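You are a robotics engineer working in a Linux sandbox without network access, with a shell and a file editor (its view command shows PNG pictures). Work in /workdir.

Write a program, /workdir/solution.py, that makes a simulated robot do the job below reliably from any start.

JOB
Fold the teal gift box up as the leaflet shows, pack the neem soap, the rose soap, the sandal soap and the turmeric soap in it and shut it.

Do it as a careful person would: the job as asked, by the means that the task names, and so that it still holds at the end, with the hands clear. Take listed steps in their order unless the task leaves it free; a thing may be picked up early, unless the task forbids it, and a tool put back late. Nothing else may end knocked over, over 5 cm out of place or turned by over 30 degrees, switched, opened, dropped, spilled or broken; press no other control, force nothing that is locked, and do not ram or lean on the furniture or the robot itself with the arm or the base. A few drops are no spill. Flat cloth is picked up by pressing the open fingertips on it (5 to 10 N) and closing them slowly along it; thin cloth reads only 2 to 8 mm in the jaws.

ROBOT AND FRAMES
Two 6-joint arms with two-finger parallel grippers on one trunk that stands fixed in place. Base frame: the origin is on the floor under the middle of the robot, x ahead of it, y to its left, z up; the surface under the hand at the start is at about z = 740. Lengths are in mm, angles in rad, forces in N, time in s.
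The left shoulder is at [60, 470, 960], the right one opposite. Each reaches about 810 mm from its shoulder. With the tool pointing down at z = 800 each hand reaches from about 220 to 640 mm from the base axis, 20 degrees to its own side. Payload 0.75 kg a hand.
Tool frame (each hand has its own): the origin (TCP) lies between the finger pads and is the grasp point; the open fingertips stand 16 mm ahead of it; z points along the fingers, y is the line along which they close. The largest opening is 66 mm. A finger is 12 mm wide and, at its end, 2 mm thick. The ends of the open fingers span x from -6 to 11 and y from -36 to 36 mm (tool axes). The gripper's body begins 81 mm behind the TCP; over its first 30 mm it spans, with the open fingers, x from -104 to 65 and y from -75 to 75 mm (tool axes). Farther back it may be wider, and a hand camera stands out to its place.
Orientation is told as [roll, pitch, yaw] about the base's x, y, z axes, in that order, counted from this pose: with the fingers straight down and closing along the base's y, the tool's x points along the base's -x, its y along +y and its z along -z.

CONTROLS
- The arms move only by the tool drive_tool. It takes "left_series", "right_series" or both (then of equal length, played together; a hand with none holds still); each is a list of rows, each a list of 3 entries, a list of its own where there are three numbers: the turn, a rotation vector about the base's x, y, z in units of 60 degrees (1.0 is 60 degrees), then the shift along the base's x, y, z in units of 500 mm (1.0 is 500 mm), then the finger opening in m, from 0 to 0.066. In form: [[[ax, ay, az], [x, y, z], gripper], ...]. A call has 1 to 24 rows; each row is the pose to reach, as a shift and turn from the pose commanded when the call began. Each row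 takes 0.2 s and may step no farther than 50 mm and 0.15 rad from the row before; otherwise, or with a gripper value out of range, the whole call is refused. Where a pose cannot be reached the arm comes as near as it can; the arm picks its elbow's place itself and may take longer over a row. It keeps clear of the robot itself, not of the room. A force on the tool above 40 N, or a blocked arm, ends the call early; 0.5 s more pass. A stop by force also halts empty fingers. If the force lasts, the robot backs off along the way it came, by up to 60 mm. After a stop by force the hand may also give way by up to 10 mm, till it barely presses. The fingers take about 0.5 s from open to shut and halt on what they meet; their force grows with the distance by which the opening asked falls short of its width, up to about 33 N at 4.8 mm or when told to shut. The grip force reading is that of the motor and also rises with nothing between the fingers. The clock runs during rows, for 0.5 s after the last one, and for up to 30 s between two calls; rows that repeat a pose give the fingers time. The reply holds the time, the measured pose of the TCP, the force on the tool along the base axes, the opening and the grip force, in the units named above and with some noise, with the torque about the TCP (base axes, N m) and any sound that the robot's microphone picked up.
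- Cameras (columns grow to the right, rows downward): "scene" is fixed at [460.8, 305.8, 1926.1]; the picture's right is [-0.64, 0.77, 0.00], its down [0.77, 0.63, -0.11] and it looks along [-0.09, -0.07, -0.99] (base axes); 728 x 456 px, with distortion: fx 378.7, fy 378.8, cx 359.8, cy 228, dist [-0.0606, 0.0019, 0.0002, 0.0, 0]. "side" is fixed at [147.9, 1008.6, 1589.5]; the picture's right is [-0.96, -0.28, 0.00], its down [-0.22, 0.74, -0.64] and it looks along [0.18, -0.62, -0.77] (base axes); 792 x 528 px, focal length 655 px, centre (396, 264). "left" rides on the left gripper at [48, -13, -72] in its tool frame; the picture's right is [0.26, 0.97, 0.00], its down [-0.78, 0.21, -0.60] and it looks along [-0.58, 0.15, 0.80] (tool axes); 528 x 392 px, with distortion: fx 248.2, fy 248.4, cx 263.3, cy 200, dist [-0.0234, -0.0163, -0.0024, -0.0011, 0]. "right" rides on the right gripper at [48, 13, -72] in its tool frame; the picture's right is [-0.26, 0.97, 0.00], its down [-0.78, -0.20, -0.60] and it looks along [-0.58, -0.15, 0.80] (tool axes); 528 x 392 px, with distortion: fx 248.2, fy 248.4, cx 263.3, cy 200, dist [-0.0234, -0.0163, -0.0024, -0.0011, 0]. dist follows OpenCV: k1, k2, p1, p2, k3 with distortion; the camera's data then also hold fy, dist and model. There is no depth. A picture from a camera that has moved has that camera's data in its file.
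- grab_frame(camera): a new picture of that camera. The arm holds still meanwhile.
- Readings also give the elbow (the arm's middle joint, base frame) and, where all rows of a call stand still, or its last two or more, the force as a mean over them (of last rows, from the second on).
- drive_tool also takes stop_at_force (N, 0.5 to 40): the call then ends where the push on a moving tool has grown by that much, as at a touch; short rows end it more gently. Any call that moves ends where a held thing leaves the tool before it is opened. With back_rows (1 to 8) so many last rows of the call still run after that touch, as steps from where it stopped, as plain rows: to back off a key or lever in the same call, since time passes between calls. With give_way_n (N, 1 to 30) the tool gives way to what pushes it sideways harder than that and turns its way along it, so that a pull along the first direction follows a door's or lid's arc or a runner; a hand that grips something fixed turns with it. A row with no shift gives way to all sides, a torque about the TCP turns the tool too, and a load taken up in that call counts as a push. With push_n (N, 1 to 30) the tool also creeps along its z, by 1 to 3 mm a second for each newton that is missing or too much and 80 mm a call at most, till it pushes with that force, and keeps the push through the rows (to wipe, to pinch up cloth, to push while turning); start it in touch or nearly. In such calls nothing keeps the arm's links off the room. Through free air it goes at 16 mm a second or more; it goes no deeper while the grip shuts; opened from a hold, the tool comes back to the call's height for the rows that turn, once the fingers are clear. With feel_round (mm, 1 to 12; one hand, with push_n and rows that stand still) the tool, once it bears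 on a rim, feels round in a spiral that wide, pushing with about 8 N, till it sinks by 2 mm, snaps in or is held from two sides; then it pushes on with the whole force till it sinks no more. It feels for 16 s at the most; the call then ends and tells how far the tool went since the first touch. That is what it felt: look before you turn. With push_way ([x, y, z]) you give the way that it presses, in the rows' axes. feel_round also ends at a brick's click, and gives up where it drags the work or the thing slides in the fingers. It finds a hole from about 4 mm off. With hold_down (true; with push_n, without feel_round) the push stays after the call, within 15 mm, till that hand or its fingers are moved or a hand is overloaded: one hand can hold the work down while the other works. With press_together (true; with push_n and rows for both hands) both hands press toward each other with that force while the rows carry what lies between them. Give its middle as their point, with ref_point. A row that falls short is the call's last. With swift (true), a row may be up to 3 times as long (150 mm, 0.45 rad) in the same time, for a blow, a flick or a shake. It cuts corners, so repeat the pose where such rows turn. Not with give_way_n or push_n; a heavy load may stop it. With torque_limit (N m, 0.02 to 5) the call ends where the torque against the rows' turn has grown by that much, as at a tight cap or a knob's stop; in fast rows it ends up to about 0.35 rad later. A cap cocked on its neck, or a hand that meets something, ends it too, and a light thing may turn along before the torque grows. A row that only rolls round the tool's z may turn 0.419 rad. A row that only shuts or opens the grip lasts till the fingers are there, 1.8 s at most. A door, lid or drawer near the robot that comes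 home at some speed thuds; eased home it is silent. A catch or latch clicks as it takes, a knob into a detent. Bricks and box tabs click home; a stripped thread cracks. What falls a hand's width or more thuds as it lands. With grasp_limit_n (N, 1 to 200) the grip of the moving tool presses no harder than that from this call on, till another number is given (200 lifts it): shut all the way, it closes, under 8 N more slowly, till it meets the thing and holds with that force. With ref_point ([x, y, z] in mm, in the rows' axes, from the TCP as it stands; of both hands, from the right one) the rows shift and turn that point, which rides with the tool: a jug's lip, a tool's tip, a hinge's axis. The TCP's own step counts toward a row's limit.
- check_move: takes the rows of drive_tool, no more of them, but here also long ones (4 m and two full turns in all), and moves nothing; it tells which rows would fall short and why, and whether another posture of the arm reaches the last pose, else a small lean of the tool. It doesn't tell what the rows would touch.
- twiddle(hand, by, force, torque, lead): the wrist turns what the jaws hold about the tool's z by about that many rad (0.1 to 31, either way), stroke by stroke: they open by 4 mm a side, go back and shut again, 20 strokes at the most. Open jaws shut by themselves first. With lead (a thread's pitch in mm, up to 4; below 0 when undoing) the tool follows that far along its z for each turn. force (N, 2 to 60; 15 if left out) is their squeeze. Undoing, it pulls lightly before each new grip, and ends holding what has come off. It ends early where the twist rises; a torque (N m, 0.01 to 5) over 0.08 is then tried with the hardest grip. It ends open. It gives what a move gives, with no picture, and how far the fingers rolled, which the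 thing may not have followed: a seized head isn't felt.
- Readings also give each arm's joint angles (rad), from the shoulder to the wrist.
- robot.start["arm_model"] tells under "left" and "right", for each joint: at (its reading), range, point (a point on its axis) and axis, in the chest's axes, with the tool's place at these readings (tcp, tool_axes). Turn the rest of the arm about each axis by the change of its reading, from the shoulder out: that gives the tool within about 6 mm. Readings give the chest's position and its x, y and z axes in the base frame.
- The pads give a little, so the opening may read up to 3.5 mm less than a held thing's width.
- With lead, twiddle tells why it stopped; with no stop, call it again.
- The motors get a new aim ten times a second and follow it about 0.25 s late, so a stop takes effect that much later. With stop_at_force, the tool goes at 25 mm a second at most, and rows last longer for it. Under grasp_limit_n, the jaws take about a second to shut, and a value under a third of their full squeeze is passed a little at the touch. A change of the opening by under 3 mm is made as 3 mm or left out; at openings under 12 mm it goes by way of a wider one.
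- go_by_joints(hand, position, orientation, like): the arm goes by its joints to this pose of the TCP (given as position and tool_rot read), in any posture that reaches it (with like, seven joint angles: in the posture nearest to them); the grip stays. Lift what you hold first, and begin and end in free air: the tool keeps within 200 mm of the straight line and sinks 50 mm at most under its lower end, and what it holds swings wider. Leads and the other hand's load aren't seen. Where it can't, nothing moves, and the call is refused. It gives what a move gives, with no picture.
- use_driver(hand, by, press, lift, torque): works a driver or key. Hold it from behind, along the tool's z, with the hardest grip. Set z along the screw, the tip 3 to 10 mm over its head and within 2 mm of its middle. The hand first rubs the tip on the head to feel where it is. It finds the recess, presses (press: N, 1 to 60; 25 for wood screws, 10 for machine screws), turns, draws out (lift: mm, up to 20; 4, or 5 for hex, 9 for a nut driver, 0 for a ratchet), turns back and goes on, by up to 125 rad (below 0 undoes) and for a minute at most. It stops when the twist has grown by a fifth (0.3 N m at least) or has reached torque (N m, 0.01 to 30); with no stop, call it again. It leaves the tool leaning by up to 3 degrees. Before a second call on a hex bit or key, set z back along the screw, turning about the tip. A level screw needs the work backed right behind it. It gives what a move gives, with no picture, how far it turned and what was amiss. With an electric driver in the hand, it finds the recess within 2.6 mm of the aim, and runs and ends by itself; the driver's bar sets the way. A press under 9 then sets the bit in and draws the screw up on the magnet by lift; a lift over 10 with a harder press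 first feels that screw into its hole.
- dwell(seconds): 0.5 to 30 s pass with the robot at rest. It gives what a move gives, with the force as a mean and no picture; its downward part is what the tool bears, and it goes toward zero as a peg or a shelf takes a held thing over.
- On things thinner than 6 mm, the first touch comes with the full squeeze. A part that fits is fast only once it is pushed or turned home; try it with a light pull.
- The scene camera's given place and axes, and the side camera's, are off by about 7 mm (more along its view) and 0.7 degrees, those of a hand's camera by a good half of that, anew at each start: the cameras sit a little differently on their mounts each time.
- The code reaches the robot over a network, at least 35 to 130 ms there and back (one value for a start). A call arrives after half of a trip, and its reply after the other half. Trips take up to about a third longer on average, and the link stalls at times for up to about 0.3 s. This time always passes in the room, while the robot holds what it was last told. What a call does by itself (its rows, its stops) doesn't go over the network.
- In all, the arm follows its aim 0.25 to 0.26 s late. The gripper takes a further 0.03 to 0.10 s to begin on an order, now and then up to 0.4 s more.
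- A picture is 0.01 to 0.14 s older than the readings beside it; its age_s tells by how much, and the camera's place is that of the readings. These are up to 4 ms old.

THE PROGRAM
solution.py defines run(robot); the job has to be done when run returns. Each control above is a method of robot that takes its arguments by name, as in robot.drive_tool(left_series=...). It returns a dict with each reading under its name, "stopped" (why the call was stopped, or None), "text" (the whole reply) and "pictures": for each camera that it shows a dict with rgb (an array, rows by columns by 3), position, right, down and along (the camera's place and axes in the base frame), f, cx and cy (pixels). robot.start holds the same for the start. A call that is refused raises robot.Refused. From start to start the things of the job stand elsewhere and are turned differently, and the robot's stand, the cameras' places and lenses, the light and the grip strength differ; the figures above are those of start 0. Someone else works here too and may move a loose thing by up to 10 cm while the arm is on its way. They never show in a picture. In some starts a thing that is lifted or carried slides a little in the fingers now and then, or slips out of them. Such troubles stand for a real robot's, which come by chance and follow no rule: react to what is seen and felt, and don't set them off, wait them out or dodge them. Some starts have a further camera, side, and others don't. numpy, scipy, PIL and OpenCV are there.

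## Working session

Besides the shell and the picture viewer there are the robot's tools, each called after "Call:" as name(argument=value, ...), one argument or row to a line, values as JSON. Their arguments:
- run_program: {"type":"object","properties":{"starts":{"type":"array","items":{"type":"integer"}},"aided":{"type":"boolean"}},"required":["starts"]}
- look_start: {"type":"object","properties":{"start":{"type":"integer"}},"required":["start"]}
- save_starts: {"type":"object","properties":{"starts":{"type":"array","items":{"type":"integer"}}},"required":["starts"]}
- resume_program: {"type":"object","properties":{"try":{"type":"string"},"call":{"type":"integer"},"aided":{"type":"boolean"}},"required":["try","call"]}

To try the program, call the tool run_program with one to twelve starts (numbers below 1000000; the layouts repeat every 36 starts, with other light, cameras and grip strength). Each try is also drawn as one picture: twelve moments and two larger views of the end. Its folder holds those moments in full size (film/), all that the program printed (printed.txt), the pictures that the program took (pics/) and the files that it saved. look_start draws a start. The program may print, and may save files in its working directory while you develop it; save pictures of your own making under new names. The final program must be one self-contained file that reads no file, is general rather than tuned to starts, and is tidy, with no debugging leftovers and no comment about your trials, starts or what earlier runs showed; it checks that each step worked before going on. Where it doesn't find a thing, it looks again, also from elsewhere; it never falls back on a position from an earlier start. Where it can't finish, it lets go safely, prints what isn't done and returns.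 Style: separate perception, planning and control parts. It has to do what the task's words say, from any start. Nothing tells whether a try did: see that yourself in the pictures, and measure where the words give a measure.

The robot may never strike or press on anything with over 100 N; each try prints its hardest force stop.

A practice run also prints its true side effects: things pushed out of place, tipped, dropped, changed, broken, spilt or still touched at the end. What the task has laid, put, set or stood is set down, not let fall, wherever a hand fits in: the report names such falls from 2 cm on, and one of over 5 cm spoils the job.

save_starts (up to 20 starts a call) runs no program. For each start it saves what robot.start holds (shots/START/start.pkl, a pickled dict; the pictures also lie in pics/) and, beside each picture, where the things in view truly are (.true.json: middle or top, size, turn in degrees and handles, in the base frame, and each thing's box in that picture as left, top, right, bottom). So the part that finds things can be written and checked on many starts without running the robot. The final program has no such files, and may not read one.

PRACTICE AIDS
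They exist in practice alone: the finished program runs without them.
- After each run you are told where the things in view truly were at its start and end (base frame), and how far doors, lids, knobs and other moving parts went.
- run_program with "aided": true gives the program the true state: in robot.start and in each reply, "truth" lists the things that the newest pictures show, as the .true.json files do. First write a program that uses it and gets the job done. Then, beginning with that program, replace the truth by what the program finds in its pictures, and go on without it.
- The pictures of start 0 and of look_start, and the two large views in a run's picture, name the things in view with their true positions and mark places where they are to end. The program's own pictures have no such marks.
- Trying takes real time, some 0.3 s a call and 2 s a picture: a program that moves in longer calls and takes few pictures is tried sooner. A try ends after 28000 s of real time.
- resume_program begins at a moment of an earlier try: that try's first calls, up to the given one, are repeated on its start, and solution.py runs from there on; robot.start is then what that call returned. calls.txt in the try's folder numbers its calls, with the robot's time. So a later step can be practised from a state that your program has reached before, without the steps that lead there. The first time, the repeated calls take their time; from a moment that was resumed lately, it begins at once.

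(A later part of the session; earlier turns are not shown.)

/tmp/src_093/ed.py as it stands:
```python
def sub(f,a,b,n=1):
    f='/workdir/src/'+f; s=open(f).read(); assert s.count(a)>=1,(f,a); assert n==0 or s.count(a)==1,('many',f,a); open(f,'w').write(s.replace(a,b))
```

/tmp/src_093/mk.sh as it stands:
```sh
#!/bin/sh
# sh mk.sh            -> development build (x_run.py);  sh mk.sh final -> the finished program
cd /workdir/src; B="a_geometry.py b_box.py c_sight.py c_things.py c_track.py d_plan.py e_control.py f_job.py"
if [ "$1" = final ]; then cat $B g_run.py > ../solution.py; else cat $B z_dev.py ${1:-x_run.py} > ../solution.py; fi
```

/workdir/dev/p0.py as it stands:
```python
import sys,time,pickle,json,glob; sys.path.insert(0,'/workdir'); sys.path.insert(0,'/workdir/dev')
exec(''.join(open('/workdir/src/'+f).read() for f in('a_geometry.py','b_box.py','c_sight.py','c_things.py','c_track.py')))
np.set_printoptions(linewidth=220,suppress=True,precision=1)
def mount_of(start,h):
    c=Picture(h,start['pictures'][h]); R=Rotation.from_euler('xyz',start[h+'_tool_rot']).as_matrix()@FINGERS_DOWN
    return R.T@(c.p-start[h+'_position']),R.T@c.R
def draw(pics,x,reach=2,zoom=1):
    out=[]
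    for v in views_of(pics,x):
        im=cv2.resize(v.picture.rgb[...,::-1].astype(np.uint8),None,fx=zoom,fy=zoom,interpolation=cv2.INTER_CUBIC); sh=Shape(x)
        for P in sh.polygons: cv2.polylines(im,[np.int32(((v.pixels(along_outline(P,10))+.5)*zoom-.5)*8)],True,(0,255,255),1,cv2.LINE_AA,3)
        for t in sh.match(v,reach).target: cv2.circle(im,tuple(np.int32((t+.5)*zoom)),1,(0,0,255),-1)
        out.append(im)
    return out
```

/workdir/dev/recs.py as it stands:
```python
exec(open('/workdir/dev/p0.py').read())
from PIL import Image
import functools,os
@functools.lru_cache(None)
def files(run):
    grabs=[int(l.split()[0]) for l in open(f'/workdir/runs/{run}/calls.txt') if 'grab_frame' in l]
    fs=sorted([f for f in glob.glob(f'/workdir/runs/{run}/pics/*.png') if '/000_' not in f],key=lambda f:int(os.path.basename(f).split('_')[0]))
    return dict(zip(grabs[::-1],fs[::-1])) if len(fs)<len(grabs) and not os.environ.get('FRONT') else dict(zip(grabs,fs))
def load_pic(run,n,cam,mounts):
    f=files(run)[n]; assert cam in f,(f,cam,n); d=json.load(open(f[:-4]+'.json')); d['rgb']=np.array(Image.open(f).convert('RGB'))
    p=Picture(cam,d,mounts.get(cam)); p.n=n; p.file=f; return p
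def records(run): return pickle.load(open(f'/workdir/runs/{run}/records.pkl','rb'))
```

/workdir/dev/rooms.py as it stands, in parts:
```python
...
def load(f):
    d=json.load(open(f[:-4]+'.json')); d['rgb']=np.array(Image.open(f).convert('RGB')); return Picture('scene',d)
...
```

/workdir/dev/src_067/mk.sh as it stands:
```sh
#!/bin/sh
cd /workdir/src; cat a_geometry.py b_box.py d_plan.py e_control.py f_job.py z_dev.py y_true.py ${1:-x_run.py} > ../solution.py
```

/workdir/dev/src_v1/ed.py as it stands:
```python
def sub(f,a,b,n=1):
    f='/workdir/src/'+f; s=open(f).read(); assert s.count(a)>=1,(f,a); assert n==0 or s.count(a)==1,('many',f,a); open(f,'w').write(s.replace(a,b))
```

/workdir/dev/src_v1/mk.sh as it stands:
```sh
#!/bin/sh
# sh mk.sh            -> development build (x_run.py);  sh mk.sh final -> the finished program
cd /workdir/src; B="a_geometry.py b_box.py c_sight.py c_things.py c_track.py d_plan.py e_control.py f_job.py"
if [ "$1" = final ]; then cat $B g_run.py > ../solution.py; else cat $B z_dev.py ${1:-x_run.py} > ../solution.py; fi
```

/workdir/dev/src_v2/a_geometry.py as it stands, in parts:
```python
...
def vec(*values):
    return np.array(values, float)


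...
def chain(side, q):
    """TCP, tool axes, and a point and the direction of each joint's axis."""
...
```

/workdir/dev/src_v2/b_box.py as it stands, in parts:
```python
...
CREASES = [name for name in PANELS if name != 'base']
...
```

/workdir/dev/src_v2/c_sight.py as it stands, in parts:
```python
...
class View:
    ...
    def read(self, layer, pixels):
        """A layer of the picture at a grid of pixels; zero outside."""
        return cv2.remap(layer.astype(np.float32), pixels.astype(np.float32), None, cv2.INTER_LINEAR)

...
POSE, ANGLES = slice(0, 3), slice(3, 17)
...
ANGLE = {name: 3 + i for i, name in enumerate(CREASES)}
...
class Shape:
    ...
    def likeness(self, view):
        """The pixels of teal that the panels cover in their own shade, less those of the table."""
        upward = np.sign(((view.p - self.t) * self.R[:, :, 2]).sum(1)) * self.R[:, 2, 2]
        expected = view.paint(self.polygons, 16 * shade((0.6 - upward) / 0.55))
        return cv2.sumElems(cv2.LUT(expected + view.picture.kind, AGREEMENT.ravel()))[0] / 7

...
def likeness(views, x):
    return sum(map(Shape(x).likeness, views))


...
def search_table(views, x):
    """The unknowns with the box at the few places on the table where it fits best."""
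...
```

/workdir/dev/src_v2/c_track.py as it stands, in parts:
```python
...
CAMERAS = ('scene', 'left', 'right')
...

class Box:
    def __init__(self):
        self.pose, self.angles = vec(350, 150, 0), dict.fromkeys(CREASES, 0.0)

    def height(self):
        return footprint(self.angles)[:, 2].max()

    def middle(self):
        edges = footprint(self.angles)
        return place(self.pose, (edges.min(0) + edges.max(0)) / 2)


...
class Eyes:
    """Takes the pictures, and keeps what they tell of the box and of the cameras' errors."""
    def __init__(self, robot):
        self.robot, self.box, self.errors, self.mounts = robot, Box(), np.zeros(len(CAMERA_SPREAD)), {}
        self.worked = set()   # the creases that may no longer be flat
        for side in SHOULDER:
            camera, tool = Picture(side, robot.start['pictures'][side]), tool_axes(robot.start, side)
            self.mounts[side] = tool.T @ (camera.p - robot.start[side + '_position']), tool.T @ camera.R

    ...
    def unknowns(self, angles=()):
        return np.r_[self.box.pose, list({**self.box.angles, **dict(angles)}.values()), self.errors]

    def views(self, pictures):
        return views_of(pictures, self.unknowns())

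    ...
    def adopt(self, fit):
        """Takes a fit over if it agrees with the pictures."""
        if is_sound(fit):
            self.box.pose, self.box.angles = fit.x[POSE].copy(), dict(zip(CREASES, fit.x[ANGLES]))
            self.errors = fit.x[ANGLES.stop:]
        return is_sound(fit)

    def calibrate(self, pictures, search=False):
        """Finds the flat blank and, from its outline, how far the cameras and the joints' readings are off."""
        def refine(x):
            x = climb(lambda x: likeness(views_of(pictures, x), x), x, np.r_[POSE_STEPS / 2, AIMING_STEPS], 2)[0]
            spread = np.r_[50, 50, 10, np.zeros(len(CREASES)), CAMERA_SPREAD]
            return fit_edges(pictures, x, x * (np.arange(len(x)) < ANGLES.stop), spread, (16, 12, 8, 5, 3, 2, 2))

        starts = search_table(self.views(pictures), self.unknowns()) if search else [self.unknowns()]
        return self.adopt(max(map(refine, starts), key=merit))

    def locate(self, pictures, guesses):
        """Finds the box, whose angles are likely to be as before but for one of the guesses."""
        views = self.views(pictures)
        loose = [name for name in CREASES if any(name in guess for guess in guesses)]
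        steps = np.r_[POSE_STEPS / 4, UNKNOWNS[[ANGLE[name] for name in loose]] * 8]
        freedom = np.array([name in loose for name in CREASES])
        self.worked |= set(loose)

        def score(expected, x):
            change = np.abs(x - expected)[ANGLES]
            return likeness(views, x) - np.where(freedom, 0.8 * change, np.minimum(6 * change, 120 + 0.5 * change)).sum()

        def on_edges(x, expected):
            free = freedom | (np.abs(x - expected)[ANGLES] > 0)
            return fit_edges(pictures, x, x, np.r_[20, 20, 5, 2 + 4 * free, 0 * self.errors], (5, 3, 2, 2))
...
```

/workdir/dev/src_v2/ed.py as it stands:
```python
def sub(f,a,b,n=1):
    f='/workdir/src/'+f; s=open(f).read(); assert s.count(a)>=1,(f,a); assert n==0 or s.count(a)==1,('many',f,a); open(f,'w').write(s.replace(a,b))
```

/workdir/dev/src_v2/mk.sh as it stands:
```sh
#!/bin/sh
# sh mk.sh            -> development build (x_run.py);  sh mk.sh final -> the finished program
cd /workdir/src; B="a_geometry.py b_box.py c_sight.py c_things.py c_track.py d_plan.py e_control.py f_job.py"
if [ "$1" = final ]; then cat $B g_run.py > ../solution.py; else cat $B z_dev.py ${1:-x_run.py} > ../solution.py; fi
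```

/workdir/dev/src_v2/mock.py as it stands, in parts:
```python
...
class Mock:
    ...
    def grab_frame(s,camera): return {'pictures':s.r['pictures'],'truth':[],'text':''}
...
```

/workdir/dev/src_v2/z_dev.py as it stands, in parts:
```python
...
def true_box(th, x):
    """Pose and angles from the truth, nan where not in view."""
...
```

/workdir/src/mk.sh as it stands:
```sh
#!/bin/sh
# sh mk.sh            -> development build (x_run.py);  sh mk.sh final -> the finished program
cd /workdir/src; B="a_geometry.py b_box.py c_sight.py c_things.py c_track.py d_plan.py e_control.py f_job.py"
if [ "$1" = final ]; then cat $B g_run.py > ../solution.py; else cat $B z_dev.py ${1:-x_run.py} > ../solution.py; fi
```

```bash
cd /workdir; cat > /tmp/ranges.py <<'E'
exec(open('/workdir/dev/recs.py').read())
import collections
R=collections.defaultdict(list); bad=[]
for run in sorted(os.path.basename(r) for p in('089','09','10','11') for r in glob.glob(f'/workdir/runs/{p}*')):
    if not os.path.exists(f'/workdir/runs/{run}/records.pkl'): continue
    try: m,recs=records(run)
    except Exception as e: print(run,e); continue
    for r in recs:
        for n in CREASES:
            t=r['true'][ANGLE[n]]
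            if not np.isnan(t):
                R[n].append(t)
                if r['kind']=='look' and abs(r['after'][ANGLE[n]]-t)>12 and abs(r['after'][ANGLE[n]]-r['before'][ANGLE[n]])>6: bad.append((run,r['pics'][0][0],n,round(r['before'][ANGLE[n]]),round(r['after'][ANGLE[n]]),t,len(r['pics'])))
for n,v in R.items(): print(n,len(v),np.percentile(v,[0,0.5,50,99.5,100]))
print(len(bad)); 
C=collections.Counter(b[2] for b in bad); print(C)
for b in bad:
    if b[0]>='093': print(*b)
E
python3 /tmp/ranges.py | cut -c1-150 | head -150
```

```text
front wall 2563 [-1.8 -1.2 89.4 89.5 89.8]
back wall 908 [-1.5 -1.5 -0.  90.5 90.5]
lid 1640 [ -1.   -0.1   0.   93.5 101.1]
left side 1627 [ 0.   0.  84.6 91.6 91.6]
left front ear 2369 [-26.6 -12.8  86.3  89.6  89.6]
left back ear 1235 [-26.6 -24.9   0.   90.   90. ]
left wing 1529 [-10.    0.   28.2  87.8  88.4]
right side 2692 [-0.1  0.  86.3 91.5 91.6]
right back ear 1498 [-15.1 -12.2   0.1  89.6  89.7]
right wing 1458 [  0.    0.    0.2  94.  143.3]
wall top 2489 [-0.2 -0.2 86.6 94.9 95. ]
inner wall 2420 [ -1.5  -1.1  85.1  99.  108.1]
right front ear 2379 [-15.1 -11.2  85.5  89.9  89.9]
flap 1932 [-5.6 -2.7  0.3 90.4 92.5]
204
Counter({'wall top': 82, 'flap': 35, 'left side': 19, 'inner wall': 17, 'lid': 16, 'left wing': 12, 'right wing': 9, 'back wall': 5, 'left back ear': 
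093_start1 435 wall top 70 80 95.0 3
093_start11 678 flap 78 98 74.8 3
093_start11 701 flap 75 56 75.5 3
093_start11 758 back wall 6 32 18.6 3
093_start11 758 lid 80 21 37.9 3
093_start11 758 flap 56 72 57.0 3
093_start11 782 lid 21 37 51.0 3
093_start11 782 flap 72 91 73.4 3
093_start12 402 wall top 58 72 89.6 3
093_start13 369 wall top 19 26 38.9 3
093_start13 443 wall top 65 76 91.6 3
093_start15 429 wall top 61 68 80.5 3
093_start15 544 wall top 81 72 90.8 3
093_start17 293 left side 88 103 87.3 2
093_start17 385 inner wall 2 86 98.6 3
093_start17 398 inner wall 86 78 95.6 3
093_start17 441 wall top 72 64 83.5 3
093_start2 275 left side 87 103 85.6 2
093_start2 288 left back ear 2 75 87.1 2
093_start2 383 inner wall 1 79 98.5 3
093_start4 469 wall top 62 71 88.1 3
093_start4 711 wall top 60 69 88.1 3
093_start6 290 left side 92 104 86.3 2
093_start8 461 wall top 54 74 90.4 3
093_start8 696 lid 0 19 0.5 3
096_start14 421 wall top 64 73 88.6 3
096_start18 418 wall top 64 79 91.3 3
096_start18 418 inner wall 93 73 87.8 3
096_start18 639 flap 55 35 51.3 3
096_start18 696 flap 42 103 89.8 3
096_start20 374 wall top 57 67 80.5 3
096_start21 499 wall top 65 73 92.0 3
096_start24 385 wall top 58 67 80.5 3
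096_start25 688 flap 49 103 89.8 3
096_start25 688 right wing 92 106 91.3 3
096_start25 748 wall top 73 15 94.9 3
096_start26 309 left side 89 103 85.9 2
096_start26 677 wall top 83 54 94.3 3
096_start27 475 wall top 91 73 90.9 3
096_start27 742 front wall 86 66 89.4 3
096_start27 742 flap 44 67 41.0 3
096_start3 327 left side 92 103 86.1 2
099_start27 754 flap 51 35 53.9 3
101_start27 713 flap 51 36 48.6 3
101_start27 780 lid 41 55 69.4 3
101_start27 780 left wing 57 90 -5.8 3
101_start27 839 flap 47 27 40.2 3
101_start27 839 right wing 101 72 90.2 3
101_start27 903 left wing 17 -7 16.4 3
101_start27 968 left side 94 120 89.8 3
101_start27 968 left wing 15 178 18.4 3
101_start27 968 right side 92 39 91.6 3
101_start27 968 right wing 100 50 89.7 3
101_start27 1027 lid 43 56 69.2 3
101_start27 1027 left side 94 125 89.8 3
101_start27 1027 left wing 19 180 9.9 3
101_start27 1027 right side 92 37 91.5 3
101_start27 1027 right wing 100 22 89.7 3
101_start27 1086 lid 44 54 67.0 3
101_start27 1086 left side 93 112 89.8 3
101_start27 1086 left wing 11 175 9.9 3
101_start27 1086 right wing 101 30 89.7 3
101_start27 1145 left side 92 115 89.9 3
101_start27 1145 left wing 11 180 18.3 3
101_start27 1145 right wing 100 32 89.7 3
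101_start27 1204 lid 44 55 68.4 3
101_start27 1204 left side 92 122 89.8 3
101_start27 1204 left wing 17 177 9.9 3
101_start27 1204 right side 92 33 91.5 3
101_start27 1204 right wing 98 61 89.6 3
102_start27 729 flap 51 36 49.1 3
102_start27 778 wall top 80 12 92.0 3
102_start27 826 wall top 12 76 92.0 3
103_start28 459 wall top 60 70 90.6 3
103_start28 550 wall top 63 70 90.6 3
103_start28 755 lid 61 78 91.1 3
103_start29 738 wall top 90 10 93.6 3
103_start31 459 wall top 62 71 91.9 3
103_start31 555 wall top 82 71 91.8 3
103_start31 569 wall top 71 58 91.8 3
103_start31 583 wall top 58 70 91.8 3
103_start31 708 wall top 72 79 91.8 3
103_start32 339 left side 84 104 82.9 2
103_start32 339 left back ear 0 70 86.8 2
103_start32 409 wall top 21 28 40.1 3
103_start32 464 wall top 59 67 80.5 3
103_start34 458 wall top 59 66 80.8 3
103_start35 309 left side 85 104 85.4 2
103_start35 431 inner wall 1 46 73.5 3
103_start35 499 wall top 57 71 85.1 3
103_start35 666 wall top 77 69 85.0 3
103_start35 749 lid 2 16 0.5 3
103_start43 464 wall top 60 67 80.9 3
103_start46 443 wall top 55 68 80.5 3
103_start46 443 inner wall 2 122 98.5 3
103_start46 461 wall top 68 75 93.3 3
103_start46 560 wall top 73 63 93.3 3
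103_start54 474 wall top 55 67 80.5 3
103_start54 575 wall top 90 76 93.0 3
103_start54 603 wall top 76 69 93.0 3
103_start55 470 wall top 90 75 90.2 3
103_start55 568 wall top 74 64 90.2 3
103_start55 649 wall top 62 78 90.2 3
103_start61 293 left side 87 102 85.7 2
103_start61 472 right wing 89 113 93.1 3
103_start61 558 wall top 85 76 90.9 3
105_start120 395 wall top 55 67 80.3 3
105_start120 497 wall top 63 72 87.9 3
105_start120 577 lid 1 13 0.5 3
105_start120 602 flap 43 63 50.0 3
105_start120 620 flap 63 75 50.0 3
105_start120 760 inner wall 85 56 91.3 3
105_start120 771 wall top 68 54 87.9 3
105_start121 388 wall top 58 65 80.5 3
105_start121 650 wall top 85 75 94.8 3
105_start121 695 flap 40 63 41.8 3
105_start121 761 flap 63 25 38.9 3
105_start121 809 inner wall 87 42 84.3 3
105_start124 313 left side 88 104 86.8 2
105_start124 419 wall top 58 66 80.6 3
105_start124 497 right wing 84 124 93.0 3
105_start125 385 inner wall 1 80 98.4 3
105_start125 399 inner wall 80 73 97.3 3
105_start125 596 wall top 73 114 91.9 3
105_start125 596 flap 47 70 52.3 3
105_start126 452 wall top 54 68 80.5 3
105_start126 471 wall top 68 77 91.3 3
105_start126 647 flap 51 68 51.3 3
105_start128 476 inner wall 66 86 99.0 3
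105_start128 833 wall top 72 61 84.0 3
106_start122 425 wall top 68 74 92.8 3
106_start122 564 lid 1 17 0.4 3
106_start122 594 flap 60 66 52.3 3
106_start122 611 flap 66 78 52.3 3
```

```bash
cd /workdir; python3 dev/replay.py 110_start1041 | head -24; ls runs/113_start1041; cat runs/113_start1041/log.txt
```

```text
4 True stroke [401.5 318.7   3.8] {}
19 True stroke [407.5 318.5   3.9] {}
29 True  [407.4 318.5   3.9] {}
42 True  [335.3 100.2   3.7] {'ls': -4, 'rs': -6}
49 True  [335.1  99.6   3.7] {'ls': -4, 'rs': -6}
56 True  [335.1  99.7   3.7] {'ls': -4, 'rs': -6}
100 True stroke [339.7  95.8   3.9] {'ls': -4, 'rs': -6}
115 True stroke [344.   83.3   4.7] {'ls': 14, 'rs': -6}
128 True stroke [346.1  71.8   5.1] {'ls': 15, 'rs': -6}
142 True stroke [346.1  72.4   5. ] {'ls': 32, 'rs': -6}
157 True stroke [349.2  55.4   5. ] {'ls': 76, 'lbe': 26, 'rs': -6}
167 True  [349.3  55.5   5. ] {'ls': 60, 'lfe': -3, 'lbe': 25, 'rs': -6}
182 True stroke [355.   40.3   6.9] {'ls': 87, 'lbe': -4, 'rs': -7}
194 True  [369.9 -54.5  29.7] {'fw': -4, 'ls': 84, 'lbe': -5, 'rs': -7}
209 True stroke [369.  -51.2  29.6] {'fw': -3, 'ls': 84, 'lbe': -5, 'rs': -3}
223 True stroke [367.5 -47.2  28.8] {'ls': 87, 'lbe': -6, 'rs': 22}
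236 True stroke [366.8 -46.   28.8] {'bw': -3, 'ls': 89, 'lbe': -6, 'rs': 34}
252 True stroke [363.1 -29.1  27.5] {'bw': -3, 'ls': 87, 'lbe': -7, 'rs': 78, 'rbe': -5}
267 True stroke [362.7 -26.   28.1] {'bw': -3, 'ls': 85, 'lbe': -7, 'rs': 91, 'rfe': -11, 'rbe': -15}
276 True  [371.4 -42.2  28.9] {'bw': -3, 'ls': 76, 'lbe': -7, 'rs': 93, 'rfe': -10, 'rbe': -15}
286 True  [371.7 -42.2  29. ] {'bw': -4, 'l': 3, 'ls': 69, 'lbe': -7, 'rs': 94, 'rfe': -9, 'rbe': -15}
296 True  [371.8 -42.1  29.1] {'bw': -3, 'ls': 68, 'lbe': -7, 'rs': 95, 'rfe': -9, 'rbe': -15}
306 True  [370.7 -41.9  29.3] {'bw': -3, 'ls': 70, 'lbe': -6, 'rs': 94, 'rfe': -8, 'rbe': -15}
316 True  [369.7 -40.7  29.5] {'bw': -3, 'l': 3, 'ls': 69, 'lbe': -6, 'rs': 94, 'rfe': -8, 'rbe': -15}
calls.txt
film
film.png
log.txt
pics
printed.txt
solution.py
440 220 240 [364. -39.  29.   0.   0.   0.  -0.  -0.   0.  59.  -1.  -1.   0.  87. -11. -11.   0.]
330 130 220 [364. -39.  29.   0.   0.   0.  -0.  -0.  nan  59.  -1.  -1.   0.  87. -11. -11.   0.]
460 100 220 [364. -39.  29.   0.   0.   0.  -0.  -0.   0.  59.  -1.  -1.   0.  87. -11. -11.   0.]
260 150 200 [364. -39.  29.   0.   0.   0.  -0.  nan  nan  59.  -1.  -1.   0.  87. -11. -11.   0.]
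```

```bash
cd /workdir; sed -n '165,200p;264,280p' runs/110_start1041/calls.txt | cut -c1-110; cat > src/x_peek.py <<'E'
def run(robot):
    th = {}
    for c in CAMERAS: th.update({t['name']: t for t in robot.grab_frame(camera=c).get('truth') or []})
    print(true_box(th, np.r_[0, 0, 10, np.zeros(54)]))
E
cd src; sh mk.sh x_peek.py
```

```text
165 325.0 s drive_tool
166 329.0 s drive_tool
167 329.1 s grab_frame
168 329.2 s grab_frame
169 329.3 s grab_frame
170 335.5 s drive_tool
171 335.5 s grab_frame
172 336.8 s drive_tool
173 337.6 s drive_tool
174 339.1 s drive_tool
175 342.7 s drive_tool
176 344.2 s drive_tool
177 346.4 s drive_tool
178 356.0 s dwell
179 357.8 s drive_tool
180 360.5 s drive_tool
181 365.9 s drive_tool
182 366.0 s grab_frame
183 366.1 s grab_frame
184 366.2 s grab_frame
185 372.3 s drive_tool
186 372.4 s grab_frame
187 373.4 s drive_tool
188 374.2 s drive_tool
189 376.0 s drive_tool
190 379.1 s drive_tool
191 381.5 s drive_tool
192 386.9 s drive_tool
193 388.3 s drive_tool
194 388.3 s grab_frame
195 388.4 s grab_frame
196 388.6 s grab_frame
197 392.7 s drive_tool
198 392.7 s grab_frame
199 393.9 s drive_tool
200 394.6 s drive_tool
264 537.4 s drive_tool
265 540.2 s drive_tool
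266 545.6 s drive_tool
267 545.6 s grab_frame
268 545.8 s grab_frame
269 545.9 s grab_frame
270 554.2 s drive_tool
271 554.2 s grab_frame
272 555.3 s drive_tool
273 557.5 s drive_tool
274 559.2 s drive_tool
275 562.8 s drive_tool
276 562.9 s grab_frame
277 563.0 s grab_frame
278 563.1 s grab_frame
279 571.2 s drive_tool
280 571.2 s grab_frame
```

Call:
resume_program(
  try="110_start1041",
  call=184,
  aided=true,
)

```text
start 1041: the program ran to its end; ended at 366 s after 3 calls; force stops 0; side effects: soap dish was pushed out of place; picture: runs/114_start1041/film.png
truly, at the start (base frame, mm): teal gift box middle [409.0, 319.0, 741.0], turned -86.0 degrees; neem soap middle [429.0, -127.0, 754.0], turned -174.0 degrees; teal gift box inside top [411.0, 319.0, 743.0], turned -86.0 degrees; rose soap middle [425.0, -43.0, 754.0], turned -179.0 degrees; sandal soap middle [325.0, -132.0, 754.0], turned 179.0 degrees; turmeric soap middle [321.0, -48.0, 754.0], turned -175.0 degrees; teal gift box right front ear middle [325.0, 188.0, 741.0], turned to -0.0 degrees (shut 90.0, open 0.0); teal gift box right side middle [417.0, 194.0, 741.0], turned to 0.0 degrees (shut 90.0, open 0.0); teal gift box front wall middle [318.0, 313.0, 741.0], turned to -0.0 degrees (shut 90.0, open 0.0); guest soap tray middle [375.0, -88.0, 747.0], turned 93.0 degrees; teal gift box wall top middle [291.0, 312.0, 741.0], turned to -0.0 degrees (shut 90.0, open 0.0); teal gift box inner wall middle [264.0, 310.0, 741.0], turned to -0.0 degrees (shut 90.0, open 0.0); teal gift box right back ear middle [507.0, 200.0, 741.0], turned to 0.0 degrees (shut 90.0, open 0.0); teal gift box back wall middle [500.0, 325.0, 741.0], turned to -0.0 degrees (shut 90.0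, open 0.0); teal gift box left front ear middle [308.0, 438.0, 741.0], turned to -0.0 degrees (shut 90.0, open 0.0); teal gift box left side middle [401.0, 445.0, 741.0], turned to 0.0 degrees (shut 90.0, open 0.0)
truly, at the end (base frame, mm): teal gift box middle [350.0, 40.0, 742.0], turned -83.0 degrees; neem soap middle [733.0, -248.0, 754.0], turned -175.0 degrees; teal gift box inside top [352.0, 40.0, 743.0], turned -83.0 degrees; rose soap middle [731.0, -164.0, 754.0], turned 180.0 degrees; sandal soap middle [629.0, -251.0, 754.0], turned 178.0 degrees; turmeric soap middle [627.0, -167.0, 754.0], turned -176.0 degrees; guest soap tray middle [680.0, -208.0, 747.0], turned 92.0 degrees; teal gift box right back ear middle [455.0, -74.0, 742.0], turned to 0.2 degrees (shut 90.0, open 0.0); teal gift box right side middle [365.0, -85.0, 742.0], turned to 0.0 degrees (shut 90.0, open 0.0); teal gift box left side middle [337.0, 147.0, 765.0], turned to 75.3 degrees (shut 90.0, open 0.0); teal gift box left front ear middle [245.0, 136.0, 765.0], turned to -1.3 degrees (shut 90.0, open 0.0); teal gift box right lid wing middle [542.0, -53.0, 742.0], turned to 0.0 degrees (shut 90.0, open 0.0); teal gift box right front ear middle [273.0, -96.0, 742.0], turned to 0.2 degrees (shut 90.0, open 0.0); teal gift box left back ear middle [427.0, 158.0, 765.0], turned to -1.3 degrees (shut 90.0, open 0.0)
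truly, parts that move: teal gift box right front ear turns from 90 (shut) to 0 (open) degrees: -0 at the start, -0 to 0.3 on the way, 0.2 at the end; teal gift box right side turns from 90 (shut) to 0 (open) degrees: 0 at the start, 0 to 0 on the way, 0 at the end; teal gift box front wall turns from 90 (shut) to 0 (open) degrees: -0 at the start, -0 to 0.3 on the way, 0 at the end; teal gift box wall top turns from 90 (shut) to 0 (open) degrees: -0 at the start, -0 to -0 on the way, -0 at the end; teal gift box inner wall turns from 90 (shut) to 0 (open) degrees: -0 at the start, -0 to -0 on the way, -0 at the end; teal gift box right back ear turns from 90 (shut) to 0 (open) degrees: 0 at the start, 0 to 0.3 on the way, 0.2 at the end; teal gift box back wall turns from 90 (shut) to 0 (open) degrees: -0 at the start, -0.2 to -0 on the way, -0 at the end; teal gift box left front ear turns from 90 (shut) to 0 (open) degrees: -0 at the start, -1.4 to -0 on the way, -1.3 at the end
[350.  40.   7.  nan  nan  nan  nan  nan  nan  75.  -1.  -1.  nan   0.   0.   0.   0.]
```

Call:
resume_program(
  try="110_start1041",
  call=269,
  aided=true,
)

```text
start 1041: the program ran to its end; ended at 546 s after 3 calls; force stops 0; side effects: soap dish was pushed out of place; picture: runs/115_start1041/film.png
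truly, at the start (base frame, mm): teal gift box middle [409.0, 319.0, 741.0], turned -86.0 degrees; neem soap middle [429.0, -127.0, 754.0], turned -174.0 degrees; teal gift box inside top [411.0, 319.0, 743.0], turned -86.0 degrees; rose soap middle [425.0, -43.0, 754.0], turned -179.0 degrees; sandal soap middle [325.0, -132.0, 754.0], turned 179.0 degrees; turmeric soap middle [321.0, -48.0, 754.0], turned -175.0 degrees; teal gift box right front ear middle [325.0, 188.0, 741.0], turned to -0.0 degrees (shut 90.0, open 0.0); teal gift box right side middle [417.0, 194.0, 741.0], turned to 0.0 degrees (shut 90.0, open 0.0); teal gift box front wall middle [318.0, 313.0, 741.0], turned to -0.0 degrees (shut 90.0, open 0.0); guest soap tray middle [375.0, -88.0, 747.0], turned 93.0 degrees; teal gift box wall top middle [291.0, 312.0, 741.0], turned to -0.0 degrees (shut 90.0, open 0.0); teal gift box inner wall middle [264.0, 310.0, 741.0], turned to -0.0 degrees (shut 90.0, open 0.0); teal gift box right back ear middle [507.0, 200.0, 741.0], turned to 0.0 degrees (shut 90.0, open 0.0); teal gift box back wall middle [500.0, 325.0, 741.0], turned to -0.0 degrees (shut 90.0, open 0.0); teal gift box left front ear middle [308.0, 438.0, 741.0], turned to -0.0 degrees (shut 90.0, open 0.0); teal gift box left side middle [401.0, 445.0, 741.0], turned to 0.0 degrees (shut 90.0, open 0.0)
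truly, at the end (base frame, mm): teal gift box middle [358.0, -27.0, 742.0], turned -62.0 degrees; neem soap middle [733.0, -248.0, 754.0], turned -175.0 degrees; teal gift box inside top [360.0, -26.0, 743.0], turned -62.0 degrees; rose soap middle [731.0, -164.0, 754.0], turned 180.0 degrees; sandal soap middle [629.0, -251.0, 754.0], turned 178.0 degrees; turmeric soap middle [627.0, -167.0, 754.0], turned -176.0 degrees; teal gift box right front ear middle [328.0, -166.0, 765.0], turned to -11.1 degrees (shut 90.0, open 0.0); teal gift box right side middle [407.0, -118.0, 766.0], turned to 86.8 degrees (shut 90.0, open 0.0); teal gift box right back ear middle [488.0, -80.0, 765.0], turned to -11.1 degrees (shut 90.0, open 0.0); guest soap tray middle [680.0, -208.0, 747.0], turned 92.0 degrees; teal gift box right lid wing middle [570.0, -44.0, 742.0], turned to 0.0 degrees (shut 90.0, open 0.0); teal gift box front wall middle [278.0, -70.0, 742.0], turned to 0.1 degrees (shut 90.0, open 0.0); teal gift box wall top middle [254.0, -83.0, 742.0], turned to 0.0 degrees (shut 90.0, open 0.0); teal gift box inner wall middle [230.0, -95.0, 742.0], turned to 0.0 degrees (shut 90.0, open 0.0); teal gift box left back ear middle [386.0, 111.0, 764.0], turned to -1.2 degrees (shut 90.0, open 0.0)
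truly, parts that move: teal gift box right front ear turns from 90 (shut) to 0 (open) degrees: -0 at the start, -28.6 to 0.3 on the way, -11.1 at the end; teal gift box right side turns from 90 (shut) to 0 (open) degrees: 0 at the start, 0 to 146.9 on the way, 86.8 at the end; teal gift box front wall turns from 90 (shut) to 0 (open) degrees: -0 at the start, -0 to 0.6 on the way, 0.1 at the end; teal gift box wall top turns from 90 (shut) to 0 (open) degrees: -0 at the start, -0 to -0 on the way, 0 at the end; teal gift box inner wall turns from 90 (shut) to 0 (open) degrees: -0 at the start, -0 to -0 on the way, 0 at the end; teal gift box right back ear turns from 90 (shut) to 0 (open) degrees: 0 at the start, -28.5 to 0.4 on the way, -11.1 at the end; teal gift box back wall turns from 90 (shut) to 0 (open) degrees: -0 at the start, -0.2 to 0.2 on the way, -0 at the end; teal gift box left front ear turns from 90 (shut) to 0 (open) degrees: -0 at the start, -1.3 to -0 on the way, -1.1 at the end
[358. -27.  28.   0.   0.   0.  nan  nan  nan  nan  nan  -1.  nan  87. -11. -11.   0.]
```

```bash
cd /workdir
cat > /tmp/cal.py <<'E'
exec(open('/workdir/dev/recs.py').read())
for run in sorted(os.path.basename(r) for p in('096','103','105','106','111') for r in glob.glob(f'/workdir/runs/{p}*')):
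    if not os.path.exists(f'/workdir/runs/{run}/records.pkl'): continue
    m,recs=records(run)
    cals=[r for r in recs if r['kind']=='cal']
    if not cals: continue
    c=cals[-1]; a=c['after'][ANGLES]
    looks=[r for r in recs if r['kind']=='look']
    # side errors after full bend
    es=[(n[0],round(r['after'][ANGLE[n]]),round(r['true'][ANGLE[n]])) for r in looks for n in('left side','right side') if any(n in g and 'ear' in ''.join(g) and len(g)==3 for g in r['guesses']) and r['true'][ANGLE[n]]>55]
    print(run,'cal ang max %.1f'%np.abs(a).max(),'e',(c['after']-np.r_[c['true'],np.zeros(40)])[:3],es)
E
python3 /tmp/cal.py
```

```text
096_start14 cal ang max 1.3 e [-1.4  0.3 -0.5] [('l', 78, 74), ('l', 89, 86), ('r', 75, 76), ('r', 85, 86)]
096_start18 cal ang max 0.3 e [ 4.8 -1.6 -0. ] [('l', 84, 82), ('l', 88, 86), ('r', 80, 81), ('r', 85, 86)]
096_start20 cal ang max 0.5 e [ 6.6  1.6 -0.2] [('l', 78, 76), ('l', 81, 84), ('r', 82, 84), ('r', 85, 86)]
096_start21 cal ang max 0.7 e [ 2.7 -0.3 -0.1] [('l', 80, 79), ('l', 85, 87), ('r', 81, 82), ('r', 84, 85)]
096_start23 cal ang max 1.3 e [ 6.8 -6.9 -0.6] [('l', 79, 82), ('l', 85, 88), ('r', 78, 80), ('r', 83, 86)]
096_start24 cal ang max 0.4 e [ 7.2 -3.8 -0.5] [('l', 81, 79), ('l', 87, 86), ('r', 75, 77), ('r', 84, 84)]
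096_start25 cal ang max 0.4 e [6.6 4.2 0.7] [('l', 82, 81), ('l', 87, 86), ('r', 80, 80), ('r', 83, 84)]
096_start26 cal ang max 0.7 e [0.3 4.5 0.3] [('l', 83, 81), ('l', 88, 86), ('r', 78, 79), ('r', 84, 86)]
096_start27 cal ang max 0.8 e [12.7  2.  -0.1] [('l', 79, 80), ('l', 83, 85), ('r', 68, 70), ('r', 85, 87), ('r', 87, 88)]
096_start3 cal ang max 1.8 e [-0.2 -1.8  0.1] [('l', 81, 83), ('l', 86, 88), ('r', 76, 78), ('r', 84, 86)]
096_start5 cal ang max 0.8 e [-0.2  1.5  0.1] [('l', 83, 84), ('l', 88, 89), ('r', 72, 74), ('r', 86, 87)]
096_start9 cal ang max 0.5 e [ 1.5 -3.  -0.2] [('l', 79, 78), ('l', 86, 87), ('r', 73, 74), ('r', 83, 84)]
103_start28 cal ang max 0.7 e [ 2.5 -4.2 -0.8] [('l', 85, 85), ('r', 69, 71), ('r', 74, 76), ('r', 80, 83), ('r', 84, 87)]
103_start29 cal ang max 1.4 e [-3.9  2.1 -0.1] [('l', 82, 82), ('l', 86, 86), ('r', 79, 80), ('r', 83, 84)]
103_start31 cal ang max 0.8 e [-0.   0.5  0.5] [('l', 83, 85), ('l', 87, 88), ('r', 80, 82), ('r', 84, 86)]
103_start32 cal ang max 0.9 e [ 1.1 -0.5 -0.2] [('l', 86, 82), ('r', 78, 80), ('r', 81, 82), ('r', 85, 86)]
103_start34 cal ang max 1.4 e [-0.6  3.4  0.6] [('l', 84, 86), ('l', 87, 89), ('r', 74, 77), ('r', 81, 83), ('r', 81, 85)]
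103_start35 cal ang max 0.8 e [4.2 3.  0.3] [('l', 80, 77), ('l', 83, 85), ('r', 79, 80), ('r', 86, 87)]
103_start43 cal ang max 0.6 e [0.9 1.9 0.2] [('l', 83, 84), ('l', 84, 85), ('r', 81, 81), ('r', 83, 84)]
103_start46 cal ang max 0.8 e [-4.9  3.9  0.3] [('l', 78, 79), ('l', 85, 85), ('r', 78, 79), ('r', 83, 84)]
103_start47 cal ang max 0.7 e [-0.1  0.1  0.1] [('l', 82, 80), ('l', 89, 87), ('r', 74, 74), ('r', 80, 81), ('r', 80, 81)]
103_start54 cal ang max 0.5 e [ 4.5 -2.  -0.2] [('l', 85, 82), ('l', 91, 88), ('r', 75, 76), ('r', 86, 87)]
103_start55 cal ang max 0.6 e [-1.   2.2  0.2] [('l', 82, 81), ('l', 86, 84), ('r', 71, 72), ('r', 83, 84), ('r', 83, 84)]
103_start61 cal ang max 0.4 e [5.2 3.8 0.6] [('l', 79, 79), ('l', 84, 85), ('r', 71, 72), ('r', 83, 83), ('r', 84, 85)]
105_start120 cal ang max 0.6 e [ 2.3 -1.7 -0.3] [('l', 77, 76), ('l', 84, 84), ('r', 78, 80), ('r', 85, 87)]
105_start121 cal ang max 0.6 e [ 6.  -1.4  0. ] [('l', 86, 87), ('r', 85, 84), ('r', 85, 84)]
105_start124 cal ang max 0.9 e [ 3.9 -3.6 -0.2] [('l', 84, 86), ('l', 86, 88), ('r', 77, 79), ('r', 80, 82), ('r', 82, 85)]
105_start125 cal ang max 0.6 e [ 1.2 -3.6 -0.4] [('l', 74, 76), ('l', 84, 86), ('r', 78, 79), ('r', 84, 85)]
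105_start126 cal ang max 0.4 e [ 4.  -1.1 -0.2] [('l', 79, 81), ('l', 81, 82), ('l', 84, 86), ('r', 82, 84), ('r', 84, 86)]
105_start128 cal ang max 0.7 e [6.  1.4 0.1] [('l', 72, 72), ('l', 76, 76), ('l', 81, 82), ('r', 68, 70), ('r', 83, 84), ('r', 85, 86)]
106_start122 cal ang max 0.7 e [-1.8  0.5 -0.1] [('l', 83, 79), ('l', 86, 83), ('r', 80, 80), ('r', 84, 84)]
106_start123 cal ang max 0.9 e [-0.1 -2.4 -0. ] [('l', 72, 69), ('l', 77, 79), ('l', 83, 85), ('r', 74, 75), ('r', 82, 83)]
106_start127 cal ang max 0.4 e [1.4 1.1 0.3] [('l', 82, 82), ('l', 86, 86), ('r', 78, 79), ('r', 85, 86)]
106_start129 cal ang max 0.6 e [2.1 0.8 0.1] [('l', 87, 87), ('r', 74, 75), ('r', 84, 85)]
106_start130 cal ang max 0.5 e [-2.2  0.8  0.6] [('l', 81, 80), ('l', 86, 86), ('r', 79, 80), ('r', 84, 85)]
106_start131 cal ang max 1.1 e [ 5.9 -5.7 -0.4] [('l', 82, 78), ('l', 89, 87), ('r', 77, 79), ('r', 85, 86)]
106_start132 cal ang max 0.6 e [ 8.8 -3.5 -0.6] [('l', 84, 81), ('l', 87, 85), ('r', 82, 82), ('r', 85, 86)]
106_start133 cal ang max 0.5 e [6.9 4.6 0.8] [('l', 83, 83), ('l', 83, 84), ('r', 79, 80), ('r', 86, 86)]
106_start134 cal ang max 0.6 e [-0.2  2.6  0.4] [('l', 82, 80), ('l', 88, 86), ('r', 75, 77), ('r', 84, 85)]
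106_start135 cal ang max 0.5 e [12.6  2.1  0.4] [('l', 81, 78), ('l', 86, 84), ('r', 77, 79), ('r', 85, 87)]
106_start138 cal ang max 0.5 e [ 5.4 -0.6 -0. ] [('l', 82, 84), ('l', 85, 87), ('r', 73, 75), ('r', 83, 84)]
106_start141 cal ang max 0.6 e [4.6 0.6 0.2] [('l', 80, 81), ('l', 85, 86), ('r', 82, 83), ('r', 85, 86)]
111_start1033 cal ang max 0.3 e [6.2 4.4 0.7] [('l', 77, 77), ('l', 87, 86), ('r', 79, 81), ('r', 85, 86)]
111_start1034 cal ang max 0.7 e [ 0.9  3.  -0. ] [('l', 86, 86), ('r', 79, 81), ('r', 82, 83)]
111_start1041 cal ang max 5.3 e [ 4.9 -0.2  0.4] [('l', 84, 72), ('l', 94, 87), ('r', 82, 80), ('r', 88, 87)]
```

```bash
cd /workdir/src; python3 - <<'E'
exec(open('ed.py').read())
sub('c_track.py',"""        self.worked = set()   # the creases that may no longer be flat
""","""        self.worked = set()   # the creases that may no longer be flat
        self.limits = {name: 3 if name.endswith('ear') else UPRIGHT if name.endswith('side') else 180 for name in CREASES}
""")
sub('c_track.py',"""

class Box:""","""UPRIGHT = 92   # no side or ear stays bent farther than this; and till it is turned in, an ear is bent only outwards


class Box:""")
sub('c_track.py',"""            self.box.pose, self.box.angles = fit.x[POSE].copy(), dict(zip(CREASES, fit.x[ANGLES]))
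            self.errors = fit.x[ANGLES.stop:]
""","""            self.box.pose, self.errors = fit.x[POSE].copy(), fit.x[ANGLES.stop:]
            self.box.angles = {name: min(fit.x[ANGLE[name]], self.limits[name]) for name in CREASES}
""")
sub('c_track.py',"""        starts = search_table(self.views(pictures), self.unknowns()) if search else [self.unknowns()]
""","""        flat = self.unknowns(dict.fromkeys(CREASES, 0.0))
        starts = search_table(self.views(pictures), flat) if search else [flat]
""")
sub('c_track.py',"""        freedom = np.array([name in loose for name in CREASES])
""","""        freedom, limits = np.array([name in loose for name in CREASES]), vec(*self.limits.values())
""")
sub('c_track.py',"""            change = np.abs(x - expected)[ANGLES]
            return likeness(views, x) - np.where(freedom, 0.8 * change, np.minimum(6 * change, 120 + 0.5 * change)).sum()
""","""            change, excess = np.abs(x - expected)[ANGLES], np.maximum(x[ANGLES] - limits, 0)
            doubt = np.where(freedom, 0.8 * change, np.minimum(6 * change, 120 + 0.5 * change)) + 100 * excess
            return likeness(views, x) - doubt.sum()
""")
E
cd /workdir; cat > dev/chain.py <<'E'
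# replays the looks of dev runs with the present perception: python3 dev/chain.py LAST_STAGE RUN...
exec(open('/workdir/dev/recs.py').read())
class Fake: pass
def chain_run(run,until_front=True):
    mounts,recs=records(run); e=Eyes.__new__(Eyes); st=pickle.load(open('/workdir/shots/0/start.pkl','rb')); r=Fake(); r.start=st; Eyes.__init__(e,r); e.mounts=mounts
    cals=[i for i,r in enumerate(recs) if r['kind']=='cal']; i0=cals[-2]; x=recs[i0]['before']
    e.box.pose,e.box.angles,e.errors=x[POSE].copy(),dict(zip(CREASES,x[ANGLES])),x[17:].copy(); out=[]; prev=recs[i0]['before']
    for r in recs[i0:]:
        pics=[load_pic(run,n,c,mounts) for n,c in r['pics']]
        if until_front and any('wall top' in g for g in r['guesses']): break
        e.box.pose=e.box.pose+(r['before']-prev)[POSE]; prev=r['after'] if r['ok'] else r['before']
        if r['kind']=='cal': ok=e.calibrate(pics)
        else:
            G=[{n:(e.box.angles[n] if a==r['before'][ANGLE[n]] else a) for n,a in g.items()} for g in r['guesses']]
            for g in r['guesses']:
                for n,a in g.items():
                    if n.endswith('ear') and a==86 and hasattr(e,'limits'): e.limits[n]=UPRIGHT
            ok=e.locate(pics,G)
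        out.append((r['pics'][0][0],r['kind'],ok,r['true'],r['after'][:17],e.unknowns()[:17]))
    return out,e
if __name__=='__main__':
    for run in sys.argv[2:]:
        out,e=chain_run(run,sys.argv[1]=='ears'); pickle.dump((out,e.errors),open(f'/tmp/chain_{run}.pkl','wb')); s=''
        for n,kind,ok,t,old,new in out:
            for c in CREASES:
                i=ANGLE[c]
                if c!='wall top' and max(abs(old[i]-t[i]),abs(new[i]-t[i]))>9 and abs(old[i]-new[i])>4: s+=f" {n}:{''.join(w[0] for w in c.split())} {t[i]:.0f}/{old[i]:.0f}/{new[i]:.0f}"
            if not ok: s+=f' {n}:UNSOUND'
        print(run,s,flush=True)
E
(python3 dev/chain.py ears 111_start1041 111_start1033 103_start32 096_start3 > /tmp/c1.txt &  python3 dev/chain.py ears 111_start1034 096_start26 103_start61 105_start124 > /tmp/c2.txt; wait); cat /tmp/c1.txt /tmp/c2.txt; cat shots/1043/pics/000_scene.true.json | python3 -c "
import json,sys
for t in json.load(sys.stdin)['things']:
    if 'gift box' not in t['name']: print(t)"
```

```text
111_start1041  131:ls 72/84/73
111_start1033  224:lbe -8/52/-7 238:lbe -8/52/-7
103_start32  263:rfe -10/-0/-9 339:ls 83/104/91 339:lbe 87/70/82 357:ls 82/104/91 357:lbe 90/74/83
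096_start3  327:ls 86/103/89
111_start1034  244:rfe 86/71/76 258:rfe 86/71/76 331:ls 86/102/90
096_start26  309:ls 86/103/88 309:lbe 86/76/83
103_start61  293:ls 86/102/88 306:ls 86/102/92 306:lbe 87/76/70
105_start124  313:ls 87/104/88
{'name': 'neem soap', 'centre': [520.0, -205.0, 754.0], 'size': [70.0, 40.0, 21.0], 'yaw': -177.0, 'tilt': 0, 'foot_top_z': [744.0, 765.0], 'box': [260, 135, 284, 150]}
{'name': 'rose soap', 'centre': [519.0, -121.0, 754.0], 'size': [70.0, 40.0, 21.0], 'yaw': 178.0, 'tilt': 0, 'foot_top_z': [744.0, 765.0], 'box': [263, 149, 287, 165]}
{'name': 'sandal soap', 'centre': [416.0, -205.0, 754.0], 'size': [70.0, 40.0, 21.0], 'yaw': 176.0, 'tilt': 0, 'foot_top_z': [744.0, 765.0], 'box': [291, 130, 313, 144]}
{'name': 'turmeric soap', 'centre': [415.0, -121.0, 754.0], 'size': [70.0, 40.0, 21.0], 'yaw': -178.0, 'tilt': 0, 'foot_top_z': [744.0, 765.0], 'box': [295, 144, 319, 159]}
{'name': 'guest soap tray', 'centre': [467.0, -163.0, 747.0], 'size': [190.0, 220.0, 14.0], 'yaw': 90.0, 'tilt': 0, 'foot_top_z': [740.0, 754.0], 'box': [253, 127, 328, 173]}
```

```bash
cd /workdir; python3 - <<'E'
exec(open('/workdir/dev/recs.py').read())
np.set_printoptions(precision=0)
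for run in('111_start1034','111_start1033','103_start61'):
    out,err=pickle.load(open(f'/tmp/chain_{run}.pkl','rb')); m,recs=records(run); G={r['pics'][0][0]:r for r in recs}
    I=[ANGLE[n] for n in('left side','right side','right front ear','left front ear','right back ear','left back ear')]
    print(run)
    for n,kind,ok,t,old,new in out[-9:]: print(n,len(G[n]['pics']),t[I],old[I],new[I],[{''.join(w[0] for w in k.split()):round(v) for k,v in g.items()} for g in G[n]['guesses']])
E
tail -32 runs/111_start1034/log.txt | cut -c1-150; grep -l leaflet shots/*/pics/*.true.json | head -3
```

```text
111_start1034
276 2 [ 86.  84.  88.  nan  -4. -10.] [86. 83. 74. 86. -2. -7.] [86. 84. 73. 82. -2. -7.] [{'rfe': 86, 'rs': 84}]
294 2 [ 86.  84.  89.  nan  -4. -10.] [86. 84. 74. 86. -2. -8.] [87. 84. 74. 82. -2. -8.] [{'rfe': 86, 'rs': 83}]
312 2 [ 86.  84.  89.  nan  -4. -10.] [86. 84. 82. 86. -2. -8.] [87. 84. 80. 82. -2. -8.] [{'rfe': 86, 'rs': 84}]
331 2 [86. 84. 89. 86. 85. nan] [102.  83.  82.  86.  89.  42.] [90. 84. 81. 82. 86. -8.] [{'rbe': 86, 'rs': 84}]
343 3 [nan 84. 89. 86. nan nan] [102.  83.  83.  86.  87.  45.] [ 86.  84.  81.  82.  86. -10.] [{'rbe': 89, 'lbe': 42}]
361 3 [nan 84. 89. 86. nan nan] [86. 83. 83. 86. 87. 42.] [86. 84. 81. 82. 86. -9.] [{'lbe': 45}]
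379 3 [nan 84. 89. 86. nan nan] [85. 83. 83. 86. 87. 40.] [86. 84. 81. 82. 86. -9.] [{'lbe': 42}]
397 3 [nan 84. 89. 86. nan nan] [86. 83. 83. 86. 87. 40.] [86. 84. 81. 82. 86. -9.] [{'lbe': 40}]
415 3 [nan 84. 89. 86. nan nan] [86. 83. 83. 86. 87. 38.] [ 86.  83.  81.  82.  86. -10.] [{'lbe': 40}]
111_start1033
257 2 [86. 87. 86. 87. 85. nan] [90. 86. 87. 85. 85. 52.] [89. 86. 82. 85. 86. -7.] [{'rbe': 86, 'rs': 85}]
268 3 [nan 87. 85. 87. nan nan] [87. 86. 87. 85. 85. 50.] [87. 86. 82. 85. 86. -5.] [{'rbe': 85, 'lbe': 52}]
285 3 [nan 87. 85. 86. nan nan] [87. 86. 86. 85. 85. 45.] [87. 86. 82. 85. 86.  2.] [{'lbe': 50}]
303 3 [nan 87. 85. 86. nan nan] [87. 86. 86. 85. 85. 45.] [87. 86. 82. 85. 86.  2.] [{'lbe': 45}]
321 3 [nan 87. 85. 86. nan nan] [87. 86. 86. 85. 85. 43.] [86. 86. 82. 85. 86.  2.] [{'lbe': 45}]
339 3 [nan 87. 85. 86. nan nan] [87. 86. 86. 85. 85. 40.] [87. 86. 82. 85. 86.  2.] [{'lbe': 43}]
357 3 [nan 87. 85. 86. 85. nan] [86. 86. 85. 85. 85. 40.] [86. 86. 83. 85. 86.  2.] [{'lbe': 40}]
376 3 [nan 87. 85. 86. 85. nan] [86. 86. 85. 85. 85. 40.] [86. 86. 83. 85. 86.  0.] [{'lbe': 40}]
397 3 [nan 87. 85. 86. 85. nan] [86. 86. 85. 85. 85. 35.] [86. 86. 83. 86. 86.  2.] [{'lbe': 40}]
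103_start61
197 3 [nan 72. -1. nan -1. nan] [85. 71.  1. -6.  0. -6.] [85. 71. -0. -2.  0. -6.] [{}]
213 3 [nan 83. -6. nan -6. nan] [85. 83. -6. -6. -5. -6.] [85. 83. -3. -2. -5. -7.] [{'rs': 71, 'rfe': 1, 'rbe': 0}]
229 3 [nan 85. -7. nan -7. nan] [85. 84. -4. -6. -6. -7.] [85. 84. -5. -2. -6. -7.] [{'rs': 83, 'rfe': -6, 'rbe': -5}]
242 3 [nan 85. -7. -7. nan nan] [86. 85. -5. -6. -7. -7.] [86. 85. -5. -2. -6. -7.] [{}]
260 2 [85. 85. 85. nan -7. -7.] [86. 85. 84. -6. -7. -7.] [86. 86. 84. -2. -7. -7.] [{'rfe': 86, 'rs': 85}]
274 2 [86. 85. 85. nan -7. -7.] [87. 85. 84. 86. -7. -6.] [87. 85. 84. 83. -7. -7.] [{'lfe': 86, 'ls': 86}]
293 2 [86. 86. 85. 86. 85. nan] [102.  85.  84.  86.  87.  -6.] [88. 85. 85. 83. 86. -7.] [{'rbe': 86, 'rs': 85}]
306 2 [86. 86. 85. 86. 85. 87.] [102.  84.  84.  86.  87.  76.] [92. 85. 84. 83. 86. 70.] [{'lbe': 86, 'ls': 102}]
318 3 [86. 85. 85. 86. 84. nan] [88. 85. 84. 86. 87. 78.] [89. 85. 85. 83. 86. 70.] [{}]
   touch right -0.2 err [-1.0, 0.8, 0.5]
   pinch 2.3 13.6
332 t681 look [350   0  89] e [-1.5  1.8 -0.1] 208/4  ls=102(86) lbe=42 rs=83(84) rfe=82(89) rbe=89(85) 0.8s
   pinch 0.0 8.9
   blocked in turn_ears the card is not between the fingers
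  free_hands
345 t707 look [348 -11  88] e [-0.9  1.3  0.2] 292/37  lbe=45 rfe=83(89) rbe=87 1.3s
  turn_ears
   touch right -0.1 err [0.0, 0.2, 0.5]
   pinch 0.0 0.1
   blocked in turn_ears the card is not between the fingers
  free_hands
363 t743 look [348 -19  88] e [-1.3  1.3  0.4] 312/3  ls=86 lbe=42 rfe=83(89) 1.1s
  turn_ears
   touch right -0.0 err [-2.3, 0.1, 0.5]
   pinch 0.0 17.4
   blocked in turn_ears the card is not between the fingers
  free_hands
381 t778 look [348 -27  87] e [-0.7  1.3 -0.1] 320/4  lbe=40 rfe=83(89) 0.8s
  turn_ears
   touch right -0.2 err [0.9, -0.3, 0.5]
   pinch 0.0 13.9
   blocked in turn_ears the card is not between the fingers
  free_hands
399 t814 look [346 -35  87] e [-0.8  1.4  0. ] 329/5  lbe=40 rfe=83(89) 0.6s
  turn_ears
   touch right -0.4 err [-0.1, -1.6, 0.5]
   pinch 0.0 0.1
   blocked in turn_ears the card is not between the fingers
  free_hands
417 t850 look [347 -40  86] e [-0.6  2.1  0.4] 321/5  lbe=38 rfe=83(89) 0.6s
UNFINISHED the ears do not stay in
```

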